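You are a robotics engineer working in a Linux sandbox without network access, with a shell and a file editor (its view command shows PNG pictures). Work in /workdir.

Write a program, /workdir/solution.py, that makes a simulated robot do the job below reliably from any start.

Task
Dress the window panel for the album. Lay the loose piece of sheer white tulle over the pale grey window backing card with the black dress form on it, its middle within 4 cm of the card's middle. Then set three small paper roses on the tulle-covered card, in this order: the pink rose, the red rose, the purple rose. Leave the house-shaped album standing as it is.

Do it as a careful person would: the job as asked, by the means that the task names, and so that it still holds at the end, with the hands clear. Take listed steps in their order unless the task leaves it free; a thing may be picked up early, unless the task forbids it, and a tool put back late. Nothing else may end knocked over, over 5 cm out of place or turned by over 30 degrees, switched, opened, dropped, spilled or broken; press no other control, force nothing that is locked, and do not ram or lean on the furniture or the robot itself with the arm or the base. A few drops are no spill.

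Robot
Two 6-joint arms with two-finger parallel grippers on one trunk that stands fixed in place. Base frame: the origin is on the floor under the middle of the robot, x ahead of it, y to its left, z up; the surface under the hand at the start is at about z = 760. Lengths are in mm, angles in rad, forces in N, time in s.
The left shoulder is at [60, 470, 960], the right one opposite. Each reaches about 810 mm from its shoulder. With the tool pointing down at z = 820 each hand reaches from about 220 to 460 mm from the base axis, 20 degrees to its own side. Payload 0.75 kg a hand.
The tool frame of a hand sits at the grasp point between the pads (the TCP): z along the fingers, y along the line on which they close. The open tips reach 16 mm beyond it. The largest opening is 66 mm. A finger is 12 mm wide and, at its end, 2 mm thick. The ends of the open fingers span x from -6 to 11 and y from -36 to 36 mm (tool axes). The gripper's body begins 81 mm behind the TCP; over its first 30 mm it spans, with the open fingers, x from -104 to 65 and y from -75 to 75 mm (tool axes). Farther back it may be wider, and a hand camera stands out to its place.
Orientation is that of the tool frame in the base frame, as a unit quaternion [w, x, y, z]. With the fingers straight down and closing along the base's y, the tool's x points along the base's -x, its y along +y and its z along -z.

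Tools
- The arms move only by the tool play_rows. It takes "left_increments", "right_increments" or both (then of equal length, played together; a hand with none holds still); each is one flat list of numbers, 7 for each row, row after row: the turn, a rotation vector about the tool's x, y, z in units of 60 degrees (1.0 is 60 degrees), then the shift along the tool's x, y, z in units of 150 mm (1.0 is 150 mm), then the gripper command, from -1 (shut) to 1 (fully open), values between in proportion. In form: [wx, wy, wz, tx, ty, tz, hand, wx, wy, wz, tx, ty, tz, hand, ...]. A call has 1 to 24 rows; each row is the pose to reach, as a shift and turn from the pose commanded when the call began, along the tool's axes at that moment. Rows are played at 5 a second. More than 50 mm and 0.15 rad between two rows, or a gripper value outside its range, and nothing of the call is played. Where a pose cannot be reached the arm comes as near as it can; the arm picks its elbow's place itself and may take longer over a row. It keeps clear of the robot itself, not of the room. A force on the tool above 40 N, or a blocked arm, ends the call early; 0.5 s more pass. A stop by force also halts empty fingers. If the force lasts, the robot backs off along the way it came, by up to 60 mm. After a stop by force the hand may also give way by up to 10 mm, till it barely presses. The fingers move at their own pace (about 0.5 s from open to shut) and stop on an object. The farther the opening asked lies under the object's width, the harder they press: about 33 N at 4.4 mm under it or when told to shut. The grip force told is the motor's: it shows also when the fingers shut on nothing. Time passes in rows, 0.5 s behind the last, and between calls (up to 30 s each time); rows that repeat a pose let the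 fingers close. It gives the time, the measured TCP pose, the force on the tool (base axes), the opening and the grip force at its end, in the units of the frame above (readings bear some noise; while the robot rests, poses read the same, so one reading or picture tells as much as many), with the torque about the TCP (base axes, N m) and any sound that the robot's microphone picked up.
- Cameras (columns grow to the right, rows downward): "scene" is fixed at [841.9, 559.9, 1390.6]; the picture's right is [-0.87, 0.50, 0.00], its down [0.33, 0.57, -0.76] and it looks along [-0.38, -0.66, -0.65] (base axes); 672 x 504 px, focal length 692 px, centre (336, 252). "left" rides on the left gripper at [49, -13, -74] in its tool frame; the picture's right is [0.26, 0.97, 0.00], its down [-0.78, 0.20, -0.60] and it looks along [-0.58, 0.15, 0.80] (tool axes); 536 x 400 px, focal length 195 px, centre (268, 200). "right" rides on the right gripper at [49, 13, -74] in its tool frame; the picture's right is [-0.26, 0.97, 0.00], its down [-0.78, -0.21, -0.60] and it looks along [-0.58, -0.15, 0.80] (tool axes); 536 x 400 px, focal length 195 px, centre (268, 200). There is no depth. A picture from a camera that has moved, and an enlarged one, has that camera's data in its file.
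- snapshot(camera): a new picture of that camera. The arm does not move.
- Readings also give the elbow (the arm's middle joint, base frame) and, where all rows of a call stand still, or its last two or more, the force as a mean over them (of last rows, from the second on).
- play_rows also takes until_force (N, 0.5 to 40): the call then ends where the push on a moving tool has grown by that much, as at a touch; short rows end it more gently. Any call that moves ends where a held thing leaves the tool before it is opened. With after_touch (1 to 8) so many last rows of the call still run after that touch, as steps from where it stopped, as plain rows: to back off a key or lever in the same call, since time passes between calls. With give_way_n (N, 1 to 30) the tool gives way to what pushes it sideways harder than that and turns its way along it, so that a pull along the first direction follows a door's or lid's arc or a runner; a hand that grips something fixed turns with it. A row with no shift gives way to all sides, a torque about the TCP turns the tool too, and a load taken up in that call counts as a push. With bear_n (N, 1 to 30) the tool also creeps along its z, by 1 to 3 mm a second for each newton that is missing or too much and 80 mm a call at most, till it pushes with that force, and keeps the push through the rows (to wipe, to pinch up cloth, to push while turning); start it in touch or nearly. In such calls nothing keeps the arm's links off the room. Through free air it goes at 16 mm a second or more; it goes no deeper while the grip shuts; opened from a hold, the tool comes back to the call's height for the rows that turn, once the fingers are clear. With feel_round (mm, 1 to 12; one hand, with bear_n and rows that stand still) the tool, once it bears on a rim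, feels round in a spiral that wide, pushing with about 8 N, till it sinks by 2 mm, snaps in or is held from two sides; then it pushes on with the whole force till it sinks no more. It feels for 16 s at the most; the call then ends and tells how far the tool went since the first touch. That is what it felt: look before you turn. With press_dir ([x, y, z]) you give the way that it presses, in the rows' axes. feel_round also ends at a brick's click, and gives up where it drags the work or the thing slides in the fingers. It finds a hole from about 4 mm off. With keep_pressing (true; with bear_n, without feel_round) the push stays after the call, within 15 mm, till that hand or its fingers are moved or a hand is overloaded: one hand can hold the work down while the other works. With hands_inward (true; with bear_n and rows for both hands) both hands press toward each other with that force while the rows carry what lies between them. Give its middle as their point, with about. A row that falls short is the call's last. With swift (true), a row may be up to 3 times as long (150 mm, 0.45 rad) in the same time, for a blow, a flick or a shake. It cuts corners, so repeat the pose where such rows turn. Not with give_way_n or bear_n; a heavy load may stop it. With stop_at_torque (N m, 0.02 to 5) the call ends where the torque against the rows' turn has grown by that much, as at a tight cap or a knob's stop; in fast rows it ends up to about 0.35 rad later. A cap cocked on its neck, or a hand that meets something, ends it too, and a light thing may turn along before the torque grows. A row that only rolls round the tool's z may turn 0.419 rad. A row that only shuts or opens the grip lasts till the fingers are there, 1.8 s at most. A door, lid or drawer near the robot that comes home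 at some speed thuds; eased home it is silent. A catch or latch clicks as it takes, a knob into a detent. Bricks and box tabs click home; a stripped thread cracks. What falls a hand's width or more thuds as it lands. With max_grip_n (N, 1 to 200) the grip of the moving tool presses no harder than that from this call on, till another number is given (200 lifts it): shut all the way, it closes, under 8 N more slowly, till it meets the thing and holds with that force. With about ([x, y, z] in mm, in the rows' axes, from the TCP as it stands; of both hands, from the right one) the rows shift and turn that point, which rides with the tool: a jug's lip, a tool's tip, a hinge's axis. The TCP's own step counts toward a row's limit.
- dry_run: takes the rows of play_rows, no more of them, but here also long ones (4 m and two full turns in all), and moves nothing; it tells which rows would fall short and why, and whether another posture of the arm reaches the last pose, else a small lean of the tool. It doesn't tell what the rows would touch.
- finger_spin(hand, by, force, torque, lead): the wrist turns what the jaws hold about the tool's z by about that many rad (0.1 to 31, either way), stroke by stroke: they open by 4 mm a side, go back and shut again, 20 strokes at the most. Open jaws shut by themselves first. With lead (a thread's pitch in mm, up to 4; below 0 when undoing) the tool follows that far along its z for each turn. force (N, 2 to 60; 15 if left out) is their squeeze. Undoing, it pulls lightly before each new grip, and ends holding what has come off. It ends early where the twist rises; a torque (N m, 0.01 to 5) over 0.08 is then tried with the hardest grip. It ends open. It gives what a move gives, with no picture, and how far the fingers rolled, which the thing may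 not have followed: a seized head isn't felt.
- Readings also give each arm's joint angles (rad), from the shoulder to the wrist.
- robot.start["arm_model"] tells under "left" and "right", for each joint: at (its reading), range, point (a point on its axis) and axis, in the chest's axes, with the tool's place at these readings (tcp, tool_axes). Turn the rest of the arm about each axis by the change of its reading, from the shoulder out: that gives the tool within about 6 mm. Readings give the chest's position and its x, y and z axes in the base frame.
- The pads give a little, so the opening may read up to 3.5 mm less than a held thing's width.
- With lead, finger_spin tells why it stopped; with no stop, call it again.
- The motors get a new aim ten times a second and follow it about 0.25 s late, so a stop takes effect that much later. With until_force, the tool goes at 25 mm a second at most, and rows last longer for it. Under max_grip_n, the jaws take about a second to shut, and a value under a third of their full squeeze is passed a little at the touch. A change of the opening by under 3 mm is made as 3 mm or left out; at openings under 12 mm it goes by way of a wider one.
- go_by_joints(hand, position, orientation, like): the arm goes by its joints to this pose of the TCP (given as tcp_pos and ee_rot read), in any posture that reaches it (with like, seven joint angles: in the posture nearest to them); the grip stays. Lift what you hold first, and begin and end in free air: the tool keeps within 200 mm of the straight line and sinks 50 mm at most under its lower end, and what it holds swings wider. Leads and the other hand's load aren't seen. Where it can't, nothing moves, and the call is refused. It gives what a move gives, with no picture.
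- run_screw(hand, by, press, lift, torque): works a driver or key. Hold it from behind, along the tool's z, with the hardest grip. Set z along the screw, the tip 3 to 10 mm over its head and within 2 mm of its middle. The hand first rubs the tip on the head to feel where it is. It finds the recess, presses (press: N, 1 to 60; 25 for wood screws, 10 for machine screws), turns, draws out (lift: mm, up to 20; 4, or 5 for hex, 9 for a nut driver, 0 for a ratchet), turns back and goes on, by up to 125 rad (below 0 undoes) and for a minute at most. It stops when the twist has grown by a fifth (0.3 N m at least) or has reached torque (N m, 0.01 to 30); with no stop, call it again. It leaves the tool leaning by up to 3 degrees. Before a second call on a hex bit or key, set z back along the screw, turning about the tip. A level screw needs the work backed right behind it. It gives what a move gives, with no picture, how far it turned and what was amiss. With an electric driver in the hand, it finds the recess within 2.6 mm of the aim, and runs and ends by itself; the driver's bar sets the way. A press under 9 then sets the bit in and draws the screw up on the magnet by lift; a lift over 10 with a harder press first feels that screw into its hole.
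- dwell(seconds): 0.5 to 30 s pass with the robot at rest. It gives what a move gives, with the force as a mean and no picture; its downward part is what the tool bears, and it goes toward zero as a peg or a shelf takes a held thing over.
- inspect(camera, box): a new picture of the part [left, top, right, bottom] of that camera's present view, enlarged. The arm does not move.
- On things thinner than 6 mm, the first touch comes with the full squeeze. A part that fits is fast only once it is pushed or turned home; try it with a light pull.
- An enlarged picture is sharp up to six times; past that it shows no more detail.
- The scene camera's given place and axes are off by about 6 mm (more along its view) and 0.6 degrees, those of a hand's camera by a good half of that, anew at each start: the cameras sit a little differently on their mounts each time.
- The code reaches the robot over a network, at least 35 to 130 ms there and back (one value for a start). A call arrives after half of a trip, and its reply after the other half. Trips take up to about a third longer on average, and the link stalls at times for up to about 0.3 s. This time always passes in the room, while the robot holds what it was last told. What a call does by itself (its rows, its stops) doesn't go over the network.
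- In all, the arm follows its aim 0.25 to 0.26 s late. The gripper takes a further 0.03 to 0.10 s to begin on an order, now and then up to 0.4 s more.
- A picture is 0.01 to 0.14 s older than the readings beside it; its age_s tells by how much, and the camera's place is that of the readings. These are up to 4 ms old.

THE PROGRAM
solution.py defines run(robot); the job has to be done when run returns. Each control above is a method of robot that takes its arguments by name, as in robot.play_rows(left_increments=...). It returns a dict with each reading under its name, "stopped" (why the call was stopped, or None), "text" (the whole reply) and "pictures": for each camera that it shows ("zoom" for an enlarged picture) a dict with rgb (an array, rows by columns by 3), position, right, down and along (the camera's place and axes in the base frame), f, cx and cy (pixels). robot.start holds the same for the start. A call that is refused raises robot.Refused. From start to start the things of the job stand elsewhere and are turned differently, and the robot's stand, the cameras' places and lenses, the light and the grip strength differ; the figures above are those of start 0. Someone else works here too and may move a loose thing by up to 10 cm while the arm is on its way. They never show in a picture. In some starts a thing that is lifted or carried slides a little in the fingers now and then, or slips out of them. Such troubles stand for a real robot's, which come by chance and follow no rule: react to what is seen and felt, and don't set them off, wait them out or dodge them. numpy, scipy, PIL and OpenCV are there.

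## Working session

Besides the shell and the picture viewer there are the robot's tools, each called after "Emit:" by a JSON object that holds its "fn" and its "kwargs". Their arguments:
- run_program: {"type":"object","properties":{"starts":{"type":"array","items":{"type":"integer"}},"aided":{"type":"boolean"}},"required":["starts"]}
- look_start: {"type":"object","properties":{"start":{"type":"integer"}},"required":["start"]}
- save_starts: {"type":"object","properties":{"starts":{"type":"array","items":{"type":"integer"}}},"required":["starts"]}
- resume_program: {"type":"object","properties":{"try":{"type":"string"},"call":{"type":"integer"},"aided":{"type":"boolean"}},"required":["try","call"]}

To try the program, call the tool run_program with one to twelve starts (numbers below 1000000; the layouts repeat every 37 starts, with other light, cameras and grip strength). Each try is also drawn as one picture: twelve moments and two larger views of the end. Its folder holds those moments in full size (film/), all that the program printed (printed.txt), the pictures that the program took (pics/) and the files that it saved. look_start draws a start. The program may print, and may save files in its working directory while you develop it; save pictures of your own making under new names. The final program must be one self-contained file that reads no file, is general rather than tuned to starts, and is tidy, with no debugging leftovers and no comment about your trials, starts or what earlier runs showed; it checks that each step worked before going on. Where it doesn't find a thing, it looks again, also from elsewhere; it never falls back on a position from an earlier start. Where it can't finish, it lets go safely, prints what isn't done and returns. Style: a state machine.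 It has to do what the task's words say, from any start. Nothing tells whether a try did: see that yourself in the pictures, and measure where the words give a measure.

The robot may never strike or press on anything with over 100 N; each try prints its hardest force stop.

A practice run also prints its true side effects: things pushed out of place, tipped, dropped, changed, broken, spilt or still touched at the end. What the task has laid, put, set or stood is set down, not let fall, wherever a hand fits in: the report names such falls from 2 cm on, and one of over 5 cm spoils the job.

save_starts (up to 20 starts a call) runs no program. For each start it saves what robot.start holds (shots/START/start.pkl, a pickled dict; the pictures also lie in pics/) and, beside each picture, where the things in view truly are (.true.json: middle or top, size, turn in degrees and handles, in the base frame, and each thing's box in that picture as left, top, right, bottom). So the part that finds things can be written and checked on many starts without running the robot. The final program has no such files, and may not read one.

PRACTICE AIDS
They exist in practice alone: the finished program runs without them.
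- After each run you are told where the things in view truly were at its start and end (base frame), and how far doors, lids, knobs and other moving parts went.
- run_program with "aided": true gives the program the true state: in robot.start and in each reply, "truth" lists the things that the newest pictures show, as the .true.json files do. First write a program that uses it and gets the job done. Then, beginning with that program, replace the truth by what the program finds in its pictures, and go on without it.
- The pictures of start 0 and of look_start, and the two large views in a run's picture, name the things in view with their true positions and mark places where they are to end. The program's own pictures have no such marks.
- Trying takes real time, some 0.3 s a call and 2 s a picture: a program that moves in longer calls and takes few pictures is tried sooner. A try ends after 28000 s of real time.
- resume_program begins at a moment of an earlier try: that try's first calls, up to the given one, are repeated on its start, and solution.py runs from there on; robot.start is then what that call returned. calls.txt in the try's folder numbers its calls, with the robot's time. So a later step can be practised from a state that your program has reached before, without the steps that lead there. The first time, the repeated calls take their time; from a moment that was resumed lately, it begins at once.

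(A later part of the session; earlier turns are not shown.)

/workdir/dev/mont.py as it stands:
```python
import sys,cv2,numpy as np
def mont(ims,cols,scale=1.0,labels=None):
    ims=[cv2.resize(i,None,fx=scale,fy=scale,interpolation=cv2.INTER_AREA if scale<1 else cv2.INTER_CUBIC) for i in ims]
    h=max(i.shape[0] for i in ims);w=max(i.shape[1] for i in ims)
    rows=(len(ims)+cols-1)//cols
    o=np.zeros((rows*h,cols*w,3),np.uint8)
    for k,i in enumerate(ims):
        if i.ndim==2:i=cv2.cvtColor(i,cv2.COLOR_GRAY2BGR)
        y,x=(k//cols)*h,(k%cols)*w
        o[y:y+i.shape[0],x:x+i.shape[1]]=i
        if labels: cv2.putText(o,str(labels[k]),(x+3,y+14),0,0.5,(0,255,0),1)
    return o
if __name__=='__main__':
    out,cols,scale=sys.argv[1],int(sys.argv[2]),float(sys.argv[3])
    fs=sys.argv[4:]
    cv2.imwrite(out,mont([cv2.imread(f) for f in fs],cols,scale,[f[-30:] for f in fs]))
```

```bash
cd /workdir && cat src/f_kin.py src/g_arm.py src/h_eyes.py src/i_plan.py dev/devlog.py
```

```text
# ---------------------------------------------------------------- the arm

TOOL_IN_WRIST = np.array([[0.0, 0.0, 1.0], [0.0, 1.0, 0.0], [-1.0, 0.0, 0.0]])


def about(axis, angle):
    i, j = (axis + 1) % 3, (axis + 2) % 3
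    matrix = np.eye(3)
    matrix[i, i] = matrix[j, j] = np.cos(angle)
    matrix[j, i] = np.sin(angle)
    matrix[i, j] = -matrix[j, i]
    return matrix


class Linkage:
    """Joints: waist, upper arm's dip, elbow's bend, forearm's roll, wrist's bend, tool's roll."""

    def __init__(self, start, side):
        model = start["arm_model"][side]
        points = np.array(model["point"], float)
        self.shoulder = points[1] + start["chest position"]
        self.upper = norm(points[3] - points[1])
        self.fore = norm(points[5] - points[3])
        self.hand = norm(model["tcp"] - points[5])

    def elbow(self, joints):
        return self.shoulder + self.upper * (about(2, joints[0]) @ about(1, joints[1]))[:, 0]

    def pose(self, joints):
        fore = about(2, joints[0]) @ about(1, joints[1] + joints[2])
        axes = fore @ about(0, joints[3]) @ about(1, joints[4]) @ about(0, joints[5]) @ TOOL_IN_WRIST
        return self.elbow(joints) + self.fore * fore[:, 0] + self.hand * axes[:, 2], axes

    def joints(self, position, axes):
        wrist = position - self.hand * axes[:, 2] - self.shoulder
        waist = np.arctan2(wrist[1], wrist[0])
        cosine = (wrist @ wrist - self.upper ** 2 - self.fore ** 2) / (2 * self.upper * self.fore)
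        elbow = np.arccos(np.clip(cosine, -1, 1))
        dip = -np.arctan2(wrist[2], norm(wrist[:2]))
        dip -= np.arctan2(self.fore * np.sin(elbow), self.upper + self.fore * np.cos(elbow))
        rest = (about(2, waist) @ about(1, dip + elbow)).T @ axes @ TOOL_IN_WRIST.T
        return np.array([waist, dip, elbow, np.arctan2(rest[1, 0], -rest[2, 0]),
                         np.arccos(np.clip(rest[0, 0], -1, 1)), np.arctan2(rest[0, 1], rest[0, 2])])


TIP = np.array([2.5, 0.0, 16.0])
TIP_HALF_WIDTH = 6.0
ROWS_PER_CALL = 24


class Stance(namedtuple("Stance", "place height heading lean")):
    """The fingertips' middle over the table, the z of their lowest edge, and how the fingers lean."""

    def pose(self):
        axes = tool_axes(self.heading, self.lean)
        return at_height(self.place, self.height + TIP_HALF_WIDTH * abs(np.sin(self.lean))) - axes @ TIP, axes

    def at(self, height):
        return self._replace(height=height)


def between(begin, end, shift, angle):
    """Poses after the first up to the second, no farther apart than the shift and the angle."""
    swing = turn_vector(begin[1].T @ end[1])
    count = int(max(1, np.ceil(norm(end[0] - begin[0]) / shift), np.ceil(norm(swing) / angle)))
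    return [(begin[0] + part * (end[0] - begin[0]), begin[1] @ turn(part * swing))
            for part in np.arange(1, count + 1) / count]


class Arm:
    """One arm, moved by the true place of its fingertips, with the joints' errors and friction made up for."""

    def __init__(self, robot, side):
        self.robot, self.side = robot, side
        self.linkage = Linkage(robot.start, side)
        self.joint_error = np.zeros(6)
        self.lead_trim = np.zeros((2, 6))
        self.asked_opening = FULL_OPENING
        self.take_in(robot.start)
        self.begin_afresh()
        camera = View(robot.start["pictures"][side])
        position, axes = self.reading
        self.mount = (camera.position - position) @ axes, axes.T @ camera.axes

    def take_in(self, reply):
        w, x, y, z = reply[self.side + "_ee_rot"]
        self.reading = np.array(reply[self.side + "_tcp_pos"], float), Rotation.from_quat([x, y, z, w]).as_matrix()
        self.joints = self.linkage.joints(*self.reading)
        self.opening = reply[self.side + "_gripper_width"]

    def begin_afresh(self):
        self.aim, self.planned, self.share = self.reading, self.joints, np.full(6, 0.5)

    @property
    def stance(self):
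        return self.stance_of(self.joints)

    def stance_of(self, joints):
        position, axes = self.linkage.pose(joints + self.joint_error)
        tip = position + axes @ TIP
        lean = np.arctan2(-axes[2, 0], -axes[2, 2])
        return Stance(tip[:2], tip[2] - TIP_HALF_WIDTH * abs(np.sin(lean)), np.arctan2(-axes[0, 1], axes[1, 1]), lean)

    def outward(self, place):
        return bearing(self.linkage.shoulder, place)

    def distance(self, places):
        return norm(places - self.linkage.shoulder[:2])

    def line(self, begin, end, pace):
        """Stances along a straight line, with the hand turning the way that its wrist allows."""
        ends = np.array([[*place, height, self.outward(place) + wrap(heading - self.outward(place)), lean]
                         for place, height, heading, lean in (begin, end)])
        change = ends[1] - ends[0]
        count = int(np.ceil(max(norm(change[:3]) / pace, norm(change[3:]) / 0.11, 1)))
        return [Stance(row[:2], *row[2:]) for row in np.linspace(*ends, count + 1)[1:]]

    def leads(self, joints):
        """How far each joint's aim has to lie ahead for the joint to turn backward, or forward."""
        lever = (self.linkage.upper * np.cos(joints[1]) + self.linkage.fore * np.cos(joints[1] + joints[2])) / 450
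        backward = [-0.0025, 0.005 - 0.033 * lever, -0.011, -0.003, -0.006, -0.002]
        forward = [0.0025, 0.023 - 0.010 * lever, 0.007, 0.003, 0.003, 0.002]
        return np.array([backward, forward]) + self.lead_trim

    def learn_leads(self, before):
        lead = self.linkage.joints(*self.aim) - self.joints
        for way, sign in enumerate((-1, 1)):
            slid = (self.share == way) & (sign * (self.joints - before) > 0.006)
            self.lead_trim[way] += 0.7 * slid * np.clip(lead - self.leads(self.joints)[way], -0.006, 0.006)
        self.lead_trim = np.clip(self.lead_trim, -0.012, 0.012)

    def play(self, aims, **options):
        """Play the aims (poses as the motors read them). False if the arm was stopped or fell short."""
        for first in range(0, len(aims), ROWS_PER_CALL):
            chunk = aims[first:first + ROWS_PER_CALL]
            origin, frame = self.aim
            rows = [np.r_[turn_vector(frame.T @ axes) / (np.pi / 3), (position - origin) @ frame / 150,
                          2 * self.asked_opening / FULL_OPENING - 1] for position, axes in chunk]
            reply = self.robot.play_rows(**{self.side + "_increments": np.ravel(rows).tolist()}, **options)
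            self.take_in(reply)
            if reply["stopped"] or "out of reach" in reply["text"]:
                note("halted", reply["text"].split("\n")[-2:])
                self.begin_afresh()
                return False
            self.aim = chunk[-1]
        return True

    def move(self, *stances, pace=30.0, in_free_air=True):
        """Go through the stances in straight lines at this pace (mm a row)."""
        before, aims = self.joints, [self.aim]
        for begin, end in zip((self.stance_of(self.planned),) + stances, stances):
            for stance in self.line(begin, end, pace):
                joints = self.linkage.joints(*stance.pose()) - self.joint_error
                backward, forward = self.leads(joints)
                self.share, self.planned = np.clip(self.share + (joints - self.planned) / 0.002, 0, 1), joints
                aims += between(aims[-1], self.linkage.pose(joints + backward + self.share * (forward - backward)), 48, 0.14)
        arrived = self.play(aims[1:] + aims[-1:])
        if arrived and in_free_air:
            self.learn_leads(before)
        note("   mv", np.r_[stance.place, stance.height], np.degrees(stance[2:]), "err", np.r_[self.stance.place - stance.place, self.stance.height - stance.height], self.opening)
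        return arrived

    def grip(self, opening, force=200.0):
        """Move the fingers and wait till they are at rest."""
        self.asked_opening = opening
        for _ in range(5):
            before = self.opening
            self.play([self.aim] * 3, max_grip_n=force)
            if min(abs(self.opening - before), abs(self.opening - opening)) < 0.6:
                return

    def lower(self, stance, surface):
        """Creep down till the fingertips are at the stance's height, or press lightly on the surface."""
        goal = max(stance.height, surface) + 10
        if not self.move(stance.at(goal), pace=6):
            return False
        stance = stance._replace(place=2 * stance.place - self.stance.place)
        least_lag = self.stance.height - goal
        while self.stance.height > stance.height + 0.7:
            goal -= np.clip(self.stance.height - stance.height, 1.5, 2.5)
            if not self.move(stance.at(goal), in_free_air=False):
                return False
            lag = self.stance.height - goal
            least_lag = min(least_lag, lag)
            if lag - least_lag > (5 if self.stance.height < surface + 3 else 11):
                return self.stance.height < surface + 6
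        return True

    def ease(self, rise):
        planned = self.stance_of(self.planned)
        self.move(planned.at(planned.height + rise), in_free_air=False)


# ---------------------------------------------------------------- cameras and their calibration

def tip_corners(opening):
    """The fingertips' corners that stand out most in a hand picture, in the tool frame."""
    return np.array([TIP + [TIP_HALF_WIDTH, side * (opening / 2 + 1.2), 0] for side in (-1, 1)])


def find_tip_corners(view, expected):
    """Pixels of the two dark fingertips' corners, or None unless both stand against something bright."""
    grey = cv2.resize(blur(view.rgb.mean(axis=2), 0.5), None, fx=3, fy=3, interpolation=cv2.INTER_CUBIC)
    corners = []
    for side, pixel in zip((-1, 1), expected):
        left, top = np.int32(3 * (pixel - 18))
        crop = grey[top:top + 108, left:left + 108]
        dark, bright = np.percentile(crop, [1, 80])
        if bright < 110 or dark > 0.45 * bright:
            return None
        finger = cv2.morphologyEx(np.uint8(crop < (dark + bright) / 2), cv2.MORPH_OPEN, disc(2))
        count, labels, stats, _ = cv2.connectedComponentsWithStats(finger)
        if count < 2:
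            return None
        rows, cols = np.nonzero(labels == 1 + stats[1:, cv2.CC_STAT_AREA].argmax())
        apex = np.argmax(-rows - 0.6 * side * cols)
        if not (3 < rows[apex] < 104 and 3 < cols[apex] < 104):
            return None
        corners.append((np.array([left + cols[apex], top + rows[apex]]) - 1) / 3)
    return np.array(corners)


class Eyes:
    """Takes pictures, and fits the errors of joints and cameras so that all pictures agree on the table."""

    JOINTS, MOUNT_TURN, MOUNT_SHIFT = slice(0, 6), slice(6, 9), slice(9, 12)
    SCENE_TURN, SCENE_SHIFT = slice(12, 15), slice(15, 18)
    SPREAD = np.r_[np.radians([1.2, 1, 1, 4, 2.5, 4]), [0.006] * 3, [3.0] * 3, [0.01] * 3, [7.0] * 3]

    def __init__(self, robot, arm):
        self.robot, self.arm = robot, arm
        self.errors = np.zeros(len(self.SPREAD))
        self.card_sightings = []
        self.tip_sightings = []
        self.ties = []
        self.overview = self.adopt(robot.start["pictures"]["scene"])

    def mount(self, errors):
        position, axes = self.arm.mount
        return position + errors[self.MOUNT_SHIFT], turn(errors[self.MOUNT_TURN]) @ axes

    def camera_pose(self, view, errors):
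        if view.joints is None:
            return view.stated[0] + errors[self.SCENE_SHIFT], turn(errors[self.SCENE_TURN]) @ view.stated[1]
        position, axes = self.arm.linkage.pose(view.joints + errors[self.JOINTS])
        offset, mount_axes = self.mount(errors)
        return position + axes @ offset, axes @ mount_axes

    def adopt(self, picture, on_hand=False):
        view = View(picture)
        view.stated, view.joints, view.opening = (view.position, view.axes), None, self.arm.opening
        if on_hand:
            axes = view.axes @ self.arm.mount[1].T
            view.joints = self.arm.linkage.joints(view.position - axes @ self.arm.mount[0], axes)
        return self.correct(view)

    def correct(self, view):
        view.position, view.axes = self.camera_pose(view, self.errors)
        if view.joints is not None:
            view.hidden = self.fingers_in(view)
        return view

    def fingers_in(self, view):
        mask = np.zeros(view.rgb.shape[:2], np.uint8)
        for side in (-1, 1):
            edges = np.array([[8.5, 0, 16], [20, 36, -40], [-22, 0, -50], [-4, 0, 16]]) + [0, view.opening / 2, 0]
            apex, outer, inner, heel = view.project(edges * [1, side, 1], self.mount(self.errors))
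            outer, inner = apex + 5 * (outer - apex), heel + 5 * (inner - heel)
            cv2.fillPoly(mask, [np.int32([apex, outer, outer + [0, 900], inner, heel])], 1)
        return grow(mask, 3 if self.tip_sightings else 10)

    def hand(self):
        return self.adopt(self.robot.snapshot(camera=self.arm.side)["pictures"][self.arm.side], on_hand=True)

    def scene(self):
        return self.adopt(self.robot.snapshot(camera="scene")["pictures"]["scene"])

    def zoom(self, xy, radius):
        """An enlarged scene picture that takes in this radius (mm) round a spot of the table."""
        overview, spot = self.correct(self.overview), at_height(xy, TABLE_Z)
        size = np.array(overview.rgb.shape[1::-1], float)
        half = size * np.clip(overview.focal * radius / norm(spot - overview.position) / size[1], 1 / 12, 0.49)
        middle = np.clip(overview.project(spot), half, size - half)
        box = [int(edge) for edge in np.r_[middle - half, middle + half]]
        return self.adopt(self.robot.inspect(camera="scene", box=box)["pictures"]["zoom"])

    def misfit(self, errors):
        poses = {view: self.camera_pose(view, errors) for view in {view for tie in self.ties for view in tie[:2]}}
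        parts = [np.zeros(0)]
        for first, second, pixels_a, pixels_b, tolerance in self.ties:
            gap = first.ground(pixels_a, TABLE_Z + 1.3, poses[first]) - second.ground(pixels_b, TABLE_Z + 1.3, poses[second])
            parts.append(gap[:, :2].ravel() / tolerance)
        for view, pixels in self.tip_sightings:
            parts.append((view.project(tip_corners(view.opening), self.mount(errors)) - pixels).ravel() / 0.7)
        return np.concatenate(parts)

    def refit(self):
        self.errors = robust_fit(self.misfit, self.errors, self.SPREAD)
        self.arm.joint_error = self.errors[self.JOINTS]
        for view, _ in self.card_sightings:
            self.correct(view)

    @property
    def scene_is_tied(self):
        return any(view.joints is None for view, _ in self.card_sightings)

    def tie_by_fingertips(self, view):
        pixels = find_tip_corners(view, view.project(tip_corners(view.opening), self.mount(self.errors)))
        if pixels is not None:
            self.tip_sightings.append((view, pixels))

    def tie_by_card(self, view, card):
        """Refit roughly, so that this view shows the card where the first one does. Gives the card's place."""
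        seen = find_card(self.correct(view), card.middle, 60, card.angle + np.radians([-10, 0, 10]))
        if seen.score < CARD_MATCH:
            return card
        marks = seen.middle + np.array([[35, FORM_OFFSET], [-25, FORM_OFFSET]]) @ plane_turn(seen.angle).T
        self.card_sightings.append((view, view.project(at_height(marks, CARD_Z))))
        first, first_pixels = self.card_sightings[0]
        self.ties = [(first, other, first_pixels, pixels, 3.0) for other, pixels in self.card_sightings[1:]]
        self.refit()
        return find_card(view, seen.middle, 60, seen.angle + np.radians([-5, 0, 5]))

    def tie_by_texture(self, centre):
        """Refit on ever more and finer matches between the views; gives the number of them that agree."""
        views = [view for view, _ in self.card_sightings]
        for half, reach, sigma, tolerance in ((130, 11, 3.0, 3.0), (200, 7, 2.0, 1.5), (200, 4, 1.5, 1.0)):
            grid = Grid(centre, half, 1.25)
            textures = [table_texture(view, grid, sigma) for view in views]
            ties = []
            for a in range(len(views)):
                for b in range(a):
                    spots_a, spots_b = common_spots(textures[a], textures[b], grid, reach)
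                    if len(spots_a) >= 6:
                        keep = np.unique(np.linspace(0, len(spots_a) - 1, 16).astype(int))
                        ties.append((views[a], views[b], views[a].project(spots_a[keep]), views[b].project(spots_b[keep]), tolerance))
            if not ties:
                return 0
            self.ties = ties
            self.refit()
        return int((np.abs(self.misfit(self.errors)) < 1.5).sum()) // 2


# ---------------------------------------------------------------- keeping clear

STAND_CORNER = np.array([180.0, 600.0, 833.0])
ARM_FOOT = np.array([85.0, 980.0])
CLEAR_Z = 1030.0
CARRY_Z = TABLE_Z + 28
FREE_VIEW = np.radians(9)
UNSAFE = 25.0


def hand_skin(opening):
    """Points on the fingers, the gripper's body and its camera, in the tool frame."""
    depths = np.linspace(-16, 200, 19)
    thickness = np.interp(depths, [-16, 55, 111], [7, 20, 35])
    width = np.interp(depths, [-16, 55, 111, 200], [opening / 2 + 3, opening / 2 + 40, opening / 2 + 42, 35])
    points = [np.c_[2 + a * thickness, b * width, -depths] for a in (-1, 1) for b in (-1, 1)]
    bulges = ((-104, -95), (-104, -125), (-70, -85), (42, -66), (62, -70), (68, -88))
    return np.vstack(points + [[(x, y, z) for y in (-28, 28) for x, z in bulges]])


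def outside(excess):
    """Signed distance from a box, given by how much points exceed each of its bounds."""
    return norm(np.maximum(excess, 0)) + np.minimum(excess.max(axis=-1), 0)


def rest(arm):
    """Straight up, over everything on the table, and aside."""
    arm.move(arm.stance.at(max(CLEAR_Z, arm.stance.height)), Stance(arm.linkage.shoulder[:2] + [270, 0], CLEAR_Z, 0.0, 0.0))


class Planner:
    """Rates stances and ways by the joints' ranges and by the room left to the robot's stand and to tall things."""

    def __init__(self, arm):
        self.arm = arm
        self.skin = hand_skin(44)
        self.tall_things = cKDTree(np.zeros((1, 3)))

    def avoid(self, clouds):
        points = without_strays(np.vstack([np.zeros((0, 3)), *clouds]))
        self.tall_things = cKDTree(np.vstack([np.zeros((1, 3)), points[points[:, 0] > STAND_CORNER[0] + 30]]))

    def cost(self, stance):
        linkage = self.arm.linkage
        position, axes = stance.pose()
        joints = linkage.joints(position, axes)
        _, dip, elbow, fore_roll, bend, roll = joints - self.arm.joint_error
        if not (-1.8 < dip < -0.19 and 0.35 < elbow < 2.8 and abs(fore_roll) < 1.9 and 0.25 < bend < 2.1 and abs(roll) < 2.95):
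            return np.inf
        hand = position + self.skin @ axes.T
        to_stand = outside(np.c_[hand[:, 0], np.abs(hand[:, 1]), hand[:, 2]] - STAND_CORNER)
        to_foot = outside(np.c_[norm(hand[:, :2] - linkage.shoulder[:2]), hand[:, 2]] - ARM_FOOT)
        own_room = min(to_stand.min(), to_foot.min())
        if own_room < 10:
            return np.inf
        forearm = np.linspace(linkage.elbow(joints), position - linkage.hand * axes[:, 2], 6)
        room = min(self.tall_things.query(hand)[0].min(), self.tall_things.query(forearm)[0].min() - 35)
        crowding = (max(0, 30 - own_room) / 10) ** 2 + (max(0, 70 - room) / 20) ** 2
        return crowding + (max(0, 0.75 - elbow) / 0.3) ** 2 + (max(0, 0.5 - bend) / 0.2) ** 2 + (fore_roll / 1.2) ** 2

    def way_cost(self, *stances):
        steps = [step for begin, end in zip(stances, stances[1:]) for step in self.arm.line(begin, end, 35)]
        return max(self.cost(step) for step in steps)

    def best_pair(self, takes, puts, mismatch):
        """Of (dislike, stance) options to take a thing and to put it down, the best two with a safe way between."""
        takes, puts = ([(cost, stance) for dislike, stance in options if np.isfinite(cost := dislike + self.cost(stance))]
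                       for options in (takes, puts))
        pairs = sorted(((a + b + mismatch(take, put), take, put) for a, take in takes for b, put in puts), key=lambda pair: pair[0])
        best, least = None, UNSAFE
        for cost, take, put in pairs[:60]:
            if cost < least and (total := cost + 0.5 * self.way_cost(take.at(CARRY_Z), put.at(CARRY_Z))) < least:
                best, least = (take, put), total
        note("  pair", least, best and np.degrees([best[0][2:], best[1][2:]]).ravel())
        return best

    def viewpoint(self, spot, height, heading, lean):
        """A stance, like the one asked for, from which the fingers leave the hand camera a free view of the spot."""
        options = []
        for tilt in np.radians(np.arange(0, 41, 5)):
            ahead, _, above = tool_axes(0, tilt) @ (self.arm.mount[0] - TIP)
            for off_middle in np.radians([0, 12, 24]):
                setback = ahead + (above + height - TABLE_Z) * np.tan(tilt + FREE_VIEW + off_middle)
                for swing in np.radians(np.arange(-180, 180, 20)):
                    dislike = 2 * swing ** 2 + 6 * (tilt - lean) ** 2 + 30 * off_middle ** 2
                    options.append((dislike, Stance(spot - setback * toward(heading + swing), height, heading + swing, tilt)))
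        best, least = None, UNSAFE
        for dislike, stance in sorted(options, key=lambda option: option[0]):
            if dislike < least and (cost := dislike + self.cost(stance)) < least:
                best, least = stance, cost
        return best

    def travel(self, goal):
        """Rise, cross over as low as is safe, and come down to the goal."""
        here = self.arm.stance
        lowest = max(min(here.height, goal.height), TABLE_Z + (50 if norm(goal.place - here.place) > 15 else 0))
        ways = [(here.at(max(level, here.height)), goal.at(max(level, goal.height)), goal)
                for level in (lowest, max(here.height, goal.height, TABLE_Z + 120), CLEAR_Z)]
        costs = [self.way_cost(*way) + 0.3 * rank for rank, way in enumerate(ways)]
        return min(costs) < UNSAFE and self.arm.move(*ways[int(np.argmin(costs))])


import pickle
np.set_printoptions(precision=1,suppress=True,linewidth=200)
_LOG=open('log.txt','w');_KEEP=[];_LEADS=[];_ST=[''];_TR=[None];_JOB=[]
def _f(x):
    if isinstance(x,(float,np.floating)):return round(float(x),2)
    if isinstance(x,np.ndarray):return np.round(x.astype(float),1).tolist()
    if isinstance(x,(list,tuple)):return [_f(y) for y in x]
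    if isinstance(x,dict):return {k:_f(v) for k,v in x.items()}
    return x
def note(*a):
    if a[0]=='STATE':_ST[0]=a[1]
    print(*[_f(x) for x in a],file=_LOG,flush=True)
def _truth(tr):
    o=[]
    for t in tr or []:
        if t['name']=='tulle piece':
            C=np.array(t['own_corners']);d=C[0]+C[3]-C[1]-C[2];o.insert(0,'tulle %s top %.0f open %.2f rot %.0f'%(t['centre'],t['top_z'],t['lies_open'],np.degrees(np.arctan2(-d[0],d[1]))))
        if t['name']=='paper rose':o.append('rose %s/%s'%(t['centre'],t['tilt']))
        if t['name']=='window backing' and 'centre' in t:o.append('card %s'%t['centre'][:2])
    return '; '.join(o).replace('.0','')
def peek():
    if _TR[0] is not None:_JOB[0].eyes.hand()
    return ''
class _Spy:
    def __init__(s,r): s.r=r;s.start=r.start;s.Refused=r.Refused;s.said=''
    def __getattr__(s,n):
        def f(**k):
            r=getattr(s.r,n)(**k)
            if n in('snapshot','inspect') and 'truth' in r:
                _TR[0]=r['truth'];t=_truth(r['truth'])
                if t!=s.said:s.said=t;note('    TRUE',t)
            return r
        return f
_adopt=Eyes.adopt
def _adopt2(s,p,on_hand=False):
    v=_adopt(s,p,on_hand);_KEEP.append((_ST[0]+('' if on_hand else '_z'),s,v,_TR[0]));return v
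Eyes.adopt=_adopt2
_ll=Arm.learn_leads
def _ll2(s,before):
    _LEADS.append((s.side,before,s.joints,s.linkage.joints(*s.aim),s.share,s.planned));_ll(s,before)
Arm.learn_leads=_ll2
def run(robot):
    _JOB.append(Job(_Spy(robot)))
    try:_JOB[0].run()
    finally:
        pickle.dump([(tag,E.correct(v).__dict__,tr) for tag,E,v,tr in _KEEP],open('views.pkl','wb'));pickle.dump(_LEADS,open('leads.pkl','wb'))
```

```bash
cd /workdir && grep -v " mv " runs/013_start5/log.txt | cut -c1-260 | head -90
```

```text
STATE clear_the_view
    TRUE tulle [304, -33, 763] top 766 open 10 rot 4; rose [438, 252, 764]/0; rose [513, 131, 764]/0; rose [254, 207, 764]/0
  first [[470.0, -29.0], 0.0, 0.95] {'pink': [441.2, 250.2], 'purple': [257.6, 205.8], 'red': [515.1, 129.3]}
STATE look_around
    TRUE tulle [304, -33, 763] top 766 open 10 rot 4; rose [438, 252, 764]/0; rose [513, 131, 764]/0; rose [254, 207, 764]/0; card [467, -28]
STATE calibrate
  tall 1 approach -50.5
cal 452 8 8 True [-0.3, 0.0, 0.2, 0.5, 0.6, -0.6] [3.3, 1.8, -5.6]
  tall 1 approach -50.58
  card [[[463.0, -27.0], 0.0, 0.95], [[488.0, -73.0], 3.12, 0.87]]
STATE search_tulle
  tulle? [[299.0, -31.0], 0.09, 0.68]
STATE locate_tulle
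  tulle [[299.0, -31.0], 0.09, 0.69] expected [299.0, -31.0] off card 164.05
STATE pinch_tulle
  pair 0.25 [-40.0, 23.0, -45.0, 23.0]
  pair 25.0 None
  pair 3.77 [-130.0, 31.0, -90.0, 39.0]
  pair 25.0 None
  pair 25.0 None
  pair 2.55 [-40.0, 15.0, -45.0, 23.0]
  pair 3.91 [50.0, 15.0, 15.0, 23.0]
  pair 1.07 [230.0, 27.0, 240.0, 27.0]
  still [[299.0, -31.0], 0.09, 0.66]
  pinch 0.0 761.23
STATE locate_tulle
    TRUE tulle [300, -35, 763] top 766 open 10 rot 5; rose [438, 252, 764]/0; rose [513, 131, 764]/0; rose [254, 207, 764]/0; card [467, -28]
  card [[[463.0, -27.0], 0.0, 0.95], [[464.0, -27.0], -0.03, 0.89]]
  tulle [[295.0, -33.0], 0.09, 0.7] expected [299.0, -31.0] off card 168.11
STATE pinch_tulle
  pair 0.25 [-40.0, 23.0, -45.0, 23.0]
  pair 25.0 None
  pair 3.77 [-130.0, 31.0, -90.0, 39.0]
  pair 25.0 None
  pair 25.0 None
  pair 3.23 [-40.0, 15.0, -45.0, 23.0]
  pair 4.63 [50.0, 15.0, 15.0, 23.0]
  pair 1.07 [230.0, 27.0, 240.0, 27.0]
  still [[295.0, -33.0], 0.09, 0.67]
  pinch 0.0 761.15
STATE locate_tulle
    TRUE tulle [303, -29, 763] top 766 open 10 rot 8; rose [438, 252, 764]/0; rose [513, 131, 764]/0; rose [254, 207, 764]/0; card [467, -28]
  card [[[463.0, -27.0], 0.0, 0.95], [[488.0, -73.0], 3.12, 0.87]]
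  tulle [[299.0, -28.0], 0.17, 0.67] expected [295.0, -33.0] off card 164.0
STATE pinch_tulle
  pair 0.29 [-35.0, 23.0, -45.0, 23.0]
  pair 25.0 None
  pair 3.79 [-125.0, 31.0, -90.0, 39.0]
  pair 25.0 None
  pair 25.0 None
  pair 2.55 [-35.0, 15.0, -45.0, 23.0]
  pair 4.25 [55.0, 19.0, 15.0, 27.0]
  pair 1.09 [235.0, 27.0, 240.0, 27.0]
  still [[299.0, -28.0], 0.09, 0.64]
  pinch 0.0 761.03
STATE locate_tulle
    TRUE tulle [304, -13, 765] top 770 open 10 rot -2; rose [438, 252, 764]/0; rose [513, 131, 764]/0; rose [254, 207, 764]/0; card [467, -28]
  card [[[463.0, -27.0], 0.0, 0.95], [[464.0, -27.0], -0.03, 0.87]]
  tulle [[299.0, -12.0], 0.0, 0.6] expected [299.0, -28.0] off card 164.68
STATE pinch_tulle
  pair 0.33 [-45.0, 23.0, -45.0, 23.0]
  pair 25.0 None
  pair 3.78 [-135.0, 31.0, -90.0, 39.0]
  pair 25.0 None
  pair 25.0 None
  pair 2.44 [-45.0, 15.0, -45.0, 23.0]
  pair 4.13 [45.0, 15.0, 15.0, 23.0]
  pair 1.07 [225.0, 27.0, 240.0, 27.0]
  still [[301.0, -12.0], -0.09, 0.71]
  pinch 0.0 761.04
STATE locate_tulle
    TRUE tulle [316, -1, 766] top 771 open 10 rot 0; rose [438, 252, 764]/0; rose [513, 131, 764]/0; rose [254, 207, 764]/0; card [467, -28]
  card [[[463.0, -27.0], 0.0, 0.95], [[464.0, -27.0], -0.03, 0.89]]
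  tulle [[309.0, 0.0], 0.0, 0.62] expected [299.0, -12.0] off card 156.35
STATE pinch_tulle
  pair 0.4 [-45.0, 23.0, -45.0, 23.0]
  pair 25.0 None
  pair 3.78 [-135.0, 31.0, -90.0, 39.0]
  pair 7.5 [45.0, 19.0, -15.0, 27.0]
  pair 25.0 None
  pair 1.14 [-45.0, 19.0, -45.0, 23.0]
  pair 2.8 [45.0, 19.0, 15.0, 27.0]
  pair 1.07 [225.0, 27.0, 240.0, 27.0]
  still [[309.0, 0.0], 0.0, 0.64]
  pinch 0.0 761.11
STATE locate_tulle
    TRUE tulle [317, 6, 766] top 772 open 10 rot -3; rose [438, 252, 764]/0; rose [513, 131, 764]/0; rose [254, 207, 764]/0; card [467, -28]
  card [[[463.0, -27.0], 0.0, 0.95], [[488.0, -73.0], 3.12, 0.87]]
  tulle [[309.0, 6.0], 0.0, 0.58] expected [309.0, 0.0] off card 157.5
STATE pinch_tulle
```

```bash
cd /workdir && cat dev/common.py dev/t_v.py; grep -v " mv " runs/013_start18/log.txt | cut -c1-200 | head -32
```

```text
import sys,glob,pickle,json,time
sys.path.insert(0,'/workdir/dev')
exec(compile(''.join(open(f).read() for f in sorted(glob.glob('/workdir/src/*.py'))),'sol','exec'))
from mont import mont
np.set_printoptions(precision=2,suppress=True,linewidth=170)
def things(s):
    T={}
    for c in ['scene','left','right']:
        for t in json.load(open(f'/workdir/shots/{s}/pics/000_{c}.true.json'))['things']:
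            T[(t['name'],tuple(t.get('centre',t.get('top'))))]=t
    return T
def start(s): return pickle.load(open(f'/workdir/shots/{s}/start.pkl','rb'))
STARTS=sorted(int(x.split('/')[-1]) for x in glob.glob('/workdir/shots/*'))
def show(im):
    im=np.uint8(np.clip(im,0,255));im=im[::-1,::-1]
    return (im[...,::-1] if im.ndim==3 else cv2.cvtColor(im.copy(),cv2.COLOR_GRAY2BGR)).copy()
def load(run):
    out=[]
    for tag,d,tr in pickle.load(open(f'/workdir/runs/{run}/views.pkl','rb')):
        v=View.__new__(View);v.__dict__=d;out.append((tag,v,tr))
    return out
def runs(pat): return [x.split('/')[-2] for x in sorted(glob.glob(f'/workdir/runs/{pat}/views.pkl'))]
from common import *
ims=[];lab=[]
for r in runs(sys.argv[1]):
    for tag,v,tr in load(r):
        if tag in sys.argv[4:]: ims.append(v.rgb[...,::-1]);lab.append(r[9:]+tag)
cv2.imwrite('dev/m1.png',mont(ims,int(sys.argv[2]),float(sys.argv[3]),lab))
STATE clear_the_view
    TRUE tulle [304, 17, 763] top 766 open 10 rot 4; rose [472, 281, 764]/0; rose [548, 220, 764]/0; rose [475, 362, 764]/0
  first [[606.0, 486.0], 0.03, 0.73] {'pink': [469.6, 360.0], 'red': [369.9, 758.6]}
STATE look_around
    TRUE tulle [304, 17, 763] top 766 open 10 rot 4; rose [472, 281, 764]/0; rose [548, 220, 764]/0; rose [475, 362, 764]/0; card [467, 22]
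STATE calibrate
  tall 1 approach -45.45
cal 315 7 7 False [0.2, 0.2, -0.5, 1.3, -5.6, 2.3] [5.5, 3.7, -7.6]
  tall 1 approach -45.63
  card [[[493.0, 28.0], 0.0, 0.94]]
STATE search_tulle
  tulle? [[331.0, 24.0], 0.09, 0.54]
STATE locate_tulle
  tulle [[330.0, 22.0], 0.09, 0.71] expected [331.0, 24.0] off card 163.11
STATE pinch_tulle
  pair 0.22 [-40.0, 23.0, -45.0, 23.0]
  pair 25.0 None
  pair 3.4 [-130.0, 27.0, -90.0, 35.0]
  pair 4.47 [50.0, 19.0, 0.0, 27.0]
  pair 25.0 None
  pair 0.18 [-40.0, 27.0, -45.0, 27.0]
  pair 0.65 [50.0, 27.0, 30.0, 27.0]
  pair 0.86 [230.0, 23.0, 240.0, 23.0]
  still [[330.0, 24.0], 0.09, 0.55]
  pinch 1.6 761.7
halted ['chest axes: [[1.0, 0.0, 0.0], [0.0, 1.0, 0.0], [0.0, 0.0, 1.0]]', 'stopped in row 4 (left hand): the held thing left the tool; the commanded pose is now the measured one']
STATE locate_tulle
    TRUE tulle [307, 13, 764] top 768 open 10 rot 14; rose [472, 281, 764]/0; rose [548, 220, 764]/0; rose [475, 362, 764]/0; card [467, 22]
  card [[[493.0, 28.0], 0.0, 0.94]]
  tulle [[331.0, 18.0], 0.26, 0.69] expected [330.0, 22.0] off card 162.31
STATE pinch_tulle
  pair 0.3 [-30.0, 23.0, -45.0, 23.0]
```

```bash
cd /workdir && grep -v " mv \|pair" runs/013_start5/log.txt | cut -c1-260 | sed -n '50,110p'
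```

```text
STATE pinch_tulle
  still [[309.0, 6.0], 0.0, 0.57]
  pinch 2.2 760.83
STATE lay_tulle
STATE locate_tulle
    TRUE tulle [478, -24, 769] top 785 open 10 rot 8; rose [438, 252, 764]/0; rose [513, 131, 764]/0; rose [254, 207, 764]/0; card [467, -28]
  card [[[463.0, -27.0], 0.0, 0.92], [[488.0, -73.0], 3.12, 0.85]]
  tulle [[472.2, -29.9], 0.17, 0.51] expected [462.2, -25.9] off card 9.68
STATE find_rose
  rose? [434.9, 253.6] [[[508.7, 131.1], 0.57, 1.46, 0.4], [[434.0, 252.3], 0.28, 0.43, 0.5]]
STATE pick_rose
  rose 70 [434.0, 252.3] [[[436.0, 252.6], 0.33, 0.48, 0.54]]
  rose 22 [436.0, 252.6] [[[435.9, 252.9], 0.43, 0.81, 0.64]]
STATE find_rose
  rose? [310.6, 158.4] [[[250.5, 208.5], 0.55, -0.02, 0.56], [[507.7, 129.2], 0.44, 1.29, 0.3], [[435.1, 252.7], 0.31, 0.53, 0.49]]
  rose? [435.1, 252.7] [[[508.0, 131.4], 0.63, 1.45, 0.4], [[433.8, 252.4], 0.29, 0.49, 0.49]]
STATE pick_rose
  rose 70 [433.8, 252.4] [[[436.0, 252.9], 0.32, 0.47, 0.54]]
  rose 22 [436.0, 252.9] [[[436.3, 253.0], 0.39, 0.79, 0.75]]
STATE find_rose
  rose? [310.6, 158.4] [[[250.3, 208.4], 0.59, -0.0, 0.57], [[509.4, 131.4], 0.49, 1.5, 0.38], [[434.9, 252.8], 0.3, 0.51, 0.48]]
  rose? [434.9, 252.8] [[[507.7, 131.2], 0.59, 1.36, 0.4], [[433.5, 252.3], 0.28, 0.47, 0.49]]
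STATE pick_rose
  rose 70 [433.5, 252.3] [[[436.2, 252.9], 0.34, 0.48, 0.54]]
  rose 22 [436.2, 252.9] [[[436.0, 252.9], 0.41, 0.82, 0.67]]
STATE find_rose
  rose? [310.6, 158.4] [[[250.2, 208.7], 0.57, -0.0, 0.56], [[508.5, 131.3], 0.54, 1.39, 0.39], [[434.4, 252.8], 0.31, 0.53, 0.48]]
  rose? [434.4, 252.8] [[[508.0, 130.9], 0.61, 1.48, 0.4], [[433.7, 252.1], 0.3, 0.5, 0.49]]
STATE pick_rose
  rose 70 [433.7, 252.1] [[[436.1, 252.6], 0.32, 0.48, 0.54]]
  rose 22 [436.1, 252.6] [[[436.2, 252.8], 0.4, 0.81, 0.72]]
STATE find_rose
  rose? [310.6, 158.4] [[[250.4, 208.4], 0.55, -0.0, 0.57], [[509.5, 130.8], 0.51, 1.36, 0.39], [[434.9, 252.7], 0.29, 0.52, 0.48]]
  rose? [434.9, 252.7] [[[508.2, 131.0], 0.62, 1.4, 0.4], [[433.7, 252.4], 0.31, 0.53, 0.49]]
STATE pick_rose
  rose 70 [433.7, 252.4] [[[436.0, 252.6], 0.33, 0.49, 0.53]]
  rose 22 [436.0, 252.6] [[[435.7, 252.7], 0.41, 0.85, 0.66]]
STATE find_rose
  rose? [310.6, 158.4] [[[250.2, 208.6], 0.55, -0.0, 0.57], [[508.8, 131.2], 0.48, 1.46, 0.38], [[434.7, 252.8], 0.32, 0.55, 0.48]]
  rose? [434.7, 252.8] [[[507.6, 130.9], 0.62, 1.39, 0.4], [[433.7, 252.2], 0.28, 0.47, 0.49]]
STATE pick_rose
  rose 70 [433.7, 252.2] [[[435.8, 252.4], 0.31, 0.46, 0.54]]
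  rose 22 [435.8, 252.4] [[[435.9, 252.7], 0.4, 0.79, 0.68]]
STATE find_rose
  rose? [310.6, 158.4] [[[250.4, 208.6], 0.56, -0.01, 0.56], [[508.9, 131.3], 0.54, 1.44, 0.38], [[434.7, 252.7], 0.29, 0.48, 0.48]]
  rose? [434.7, 252.7] [[[507.7, 131.1], 0.61, 1.36, 0.4], [[433.5, 252.4], 0.34, 0.54, 0.48]]
STATE pick_rose
  rose 70 [433.5, 252.4] [[[436.3, 252.7], 0.34, 0.51, 0.54]]
  rose 22 [436.3, 252.7] [[[436.0, 252.9], 0.41, 0.82, 0.7]]
STATE find_rose
  rose? [310.6, 158.4] [[[250.2, 208.5], 0.54, -0.02, 0.56], [[509.1, 131.3], 0.51, 1.41, 0.38], [[434.9, 252.7], 0.29, 0.52, 0.49]]
  rose? [434.9, 252.7] [[[507.9, 131.3], 0.6, 1.28, 0.4], [[433.6, 252.6], 0.3, 0.46, 0.49]]
STATE pick_rose
  rose 70 [433.6, 252.6] [[[436.1, 252.8], 0.31, 0.47, 0.53]]
  rose 22 [436.1, 252.8] [[[435.8, 252.5], 0.4, 0.82, 0.66]]
STATE find_rose
```

```bash
cd /workdir && awk '/STATE pinch_tulle/{n++} n==1||n==6' runs/013_start5/log.txt | grep -v pair | cut -c1-200 | head -44
```

```text
STATE pinch_tulle
   mv [314.2, 1.5, 784.0] [-40.0, 23.0] err [2.8, 1.1, -1.8] 32.9
  still [[299.0, -31.0], 0.09, 0.66]
   mv [314.2, 1.5, 770.0] [-40.0, 23.0] err [0.3, 2.0, -0.8] 32.9
   mv [314.0, -0.5, 767.5] [-40.0, 23.0] err [0.6, -1.7, 1.8] 32.9
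   mv [314.0, -0.5, 765.0] [-40.0, 23.0] err [0.3, -1.8, 1.6] 32.9
   mv [314.0, -0.5, 762.5] [-40.0, 23.0] err [0.4, -2.0, 1.3] 32.9
   mv [314.0, -0.5, 760.0] [-40.0, 23.0] err [0.7, -2.6, 2.4] 32.9
   mv [314.0, -0.5, 757.5] [-40.0, 23.0] err [0.7, -3.4, 3.8] 32.9
   mv [314.0, -0.5, 755.0] [-40.0, 23.0] err [0.7, -3.9, 6.2] 33.2
  pinch 0.0 761.23
   mv [314.2, 1.5, 788.0] [-40.0, 23.0] err [1.2, 1.3, -1.2] 0.0
   mv [314.2, 1.5, 773.0] [-40.0, 23.0] err [1.5, -0.5, 1.3] 0.0
   mv [312.7, 1.9, 770.5] [-40.0, 23.0] err [0.9, -1.6, 1.7] 0.0
   mv [312.7, 1.9, 768.0] [-40.0, 23.0] err [0.6, -1.4, 1.3] 0.0
   mv [312.7, 1.9, 765.5] [-40.0, 23.0] err [-0.1, -0.6, 0.1] 0.0
   mv [312.7, 1.9, 763.0] [-40.0, 23.0] err [-0.1, -0.7, 0.0] 0.0
   mv [314.2, 1.5, 820.0] [-40.0, 23.0] err [0.2, -0.5, 1.7] 41.3
STATE locate_tulle
   mv [446.2, 0.1, 880.0] [-50.6, 20.0] err [-1.4, -1.1, 4.1] 41.3
    TRUE tulle [300, -35, 763] top 766 open 10 rot 5; rose [438, 252, 764]/0; rose [513, 131, 764]/0; rose [254, 207, 764]/0; card [467, -28]
  card [[[463.0, -27.0], 0.0, 0.95], [[464.0, -27.0], -0.03, 0.89]]
   mv [299.8, -32.7, 880.0] [-64.5, 5.0] err [-1.5, -2.8, 1.0] 65.9
  tulle [[295.0, -33.0], 0.09, 0.7] expected [299.0, -31.0] off card 168.11
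STATE pinch_tulle
   mv [327.0, 37.0, 784.0] [-45.0, 23.0] err [0.2, -0.0, 2.0] 32.7
  still [[309.0, 6.0], 0.0, 0.57]
   mv [327.0, 37.0, 770.0] [-45.0, 23.0] err [1.0, -0.8, 1.3] 32.7
   mv [326.0, 37.8, 767.5] [-45.0, 23.0] err [1.3, -0.8, -0.4] 32.7
   mv [326.0, 37.8, 765.0] [-45.0, 23.0] err [0.8, 0.7, -0.6] 32.7
   mv [326.0, 37.8, 762.5] [-45.0, 23.0] err [0.7, 1.4, -1.1] 32.7
   mv [326.0, 37.8, 760.0] [-45.0, 23.0] err [1.2, -0.0, 1.1] 32.7
   mv [326.0, 37.8, 757.5] [-45.0, 23.0] err [1.6, -0.6, 3.5] 32.7
   mv [326.0, 37.8, 755.0] [-45.0, 23.0] err [2.3, -1.4, 5.8] 32.7
  pinch 2.2 760.83
   mv [327.0, 37.0, 788.0] [-45.0, 23.0] err [0.5, 1.3, -0.9] 1.9
STATE lay_tulle
   mv [481.0, 4.0, 788.0] [-45.0, 23.0] err [-2.8, -1.0, -1.8] 1.9
   mv [481.0, 4.0, 777.0] [-45.0, 23.0] err [0.5, -2.8, 3.7] 1.9
   mv [480.5, 6.8, 774.5] [-45.0, 23.0] err [0.9, -2.6, 1.6] 1.9
   mv [480.5, 6.8, 772.0] [-45.0, 23.0] err [0.4, -1.9, 1.7] 1.9
   mv [480.5, 6.8, 769.5] [-45.0, 23.0] err [0.1, -1.6, 2.6] 1.9
   mv [480.5, 6.8, 767.0] [-45.0, 23.0] err [-0.5, -0.8, -0.5] 1.9
   mv [481.0, 4.0, 820.0] [-45.0, 23.0] err [-0.7, 1.0, -1.7] 40.8
```

```bash
cd /workdir && python dev/t_v.py 013_start5 3 0.9 pinch_tulle && grep -n "force" runs/013_start5/calls.txt | head -3; head -c 600 runs/013_start5/calls.txt; ls runs/013_start5 dev
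```

```text
1 3.6 s play_rows
2 6.9 s play_rows
3 7.0 s snapshot
4 13.5 s play_rows
5 13.5 s snapshot
6 15.7 s play_rows
7 15.8 s snapshot
8 17.9 s play_rows
9 18.0 s snapshot
10 20.1 s play_rows
11 20.2 s snapshot
12 22.4 s play_rows
13 22.4 s snapshot
14 24.6 s play_rows
15 24.6 s snapshot
16 28.2 s play_rows
17 28.2 s snapshot
18 31.6 s play_rows
19 31.6 s snapshot
20 31.7 s inspect
21 38.8 s play_rows
22 38.9 s snapshot
23 42.7 s play_rows
24 42.7 s snapshot
25 47.7 s play_rows
26 47.7 s snapshot
27 51.5 s play_rows
28 51.6 s snapshot
29 59.7 s play_rows
30 59.7 s snapshot
31 59.8 s inspect
32 61.6 s dev:
005_start0.png
005_start37.png
an1.py
an2.py
an3.py
an4.py
build.sh
common.py
devlog.py
e1.py
e2.py
e3.py
e4.py
e5.py
e6.py
e_prep.py
lg.py
lib0.py
m1.png
m2.png
mont.py
old_g_arm.py
poses11.pkl
poses15.pkl
poses21.pkl
summ.py
t_card.py
t_h.py
t_lag.py
t_model.py
t_plat.py
t_reg.py
t_rose0.py
t_rose1.py
t_rose2.py
t_st.py
t_tips.py
t_tul0.py
t_tul1.py
t_tul2.py
t_tul3.py
t_v.py
v.py

runs/013_start5:
calls.txt
film
film.png
leads.pkl
log.txt
pics
printed.txt
solution.py
views.pkl
```

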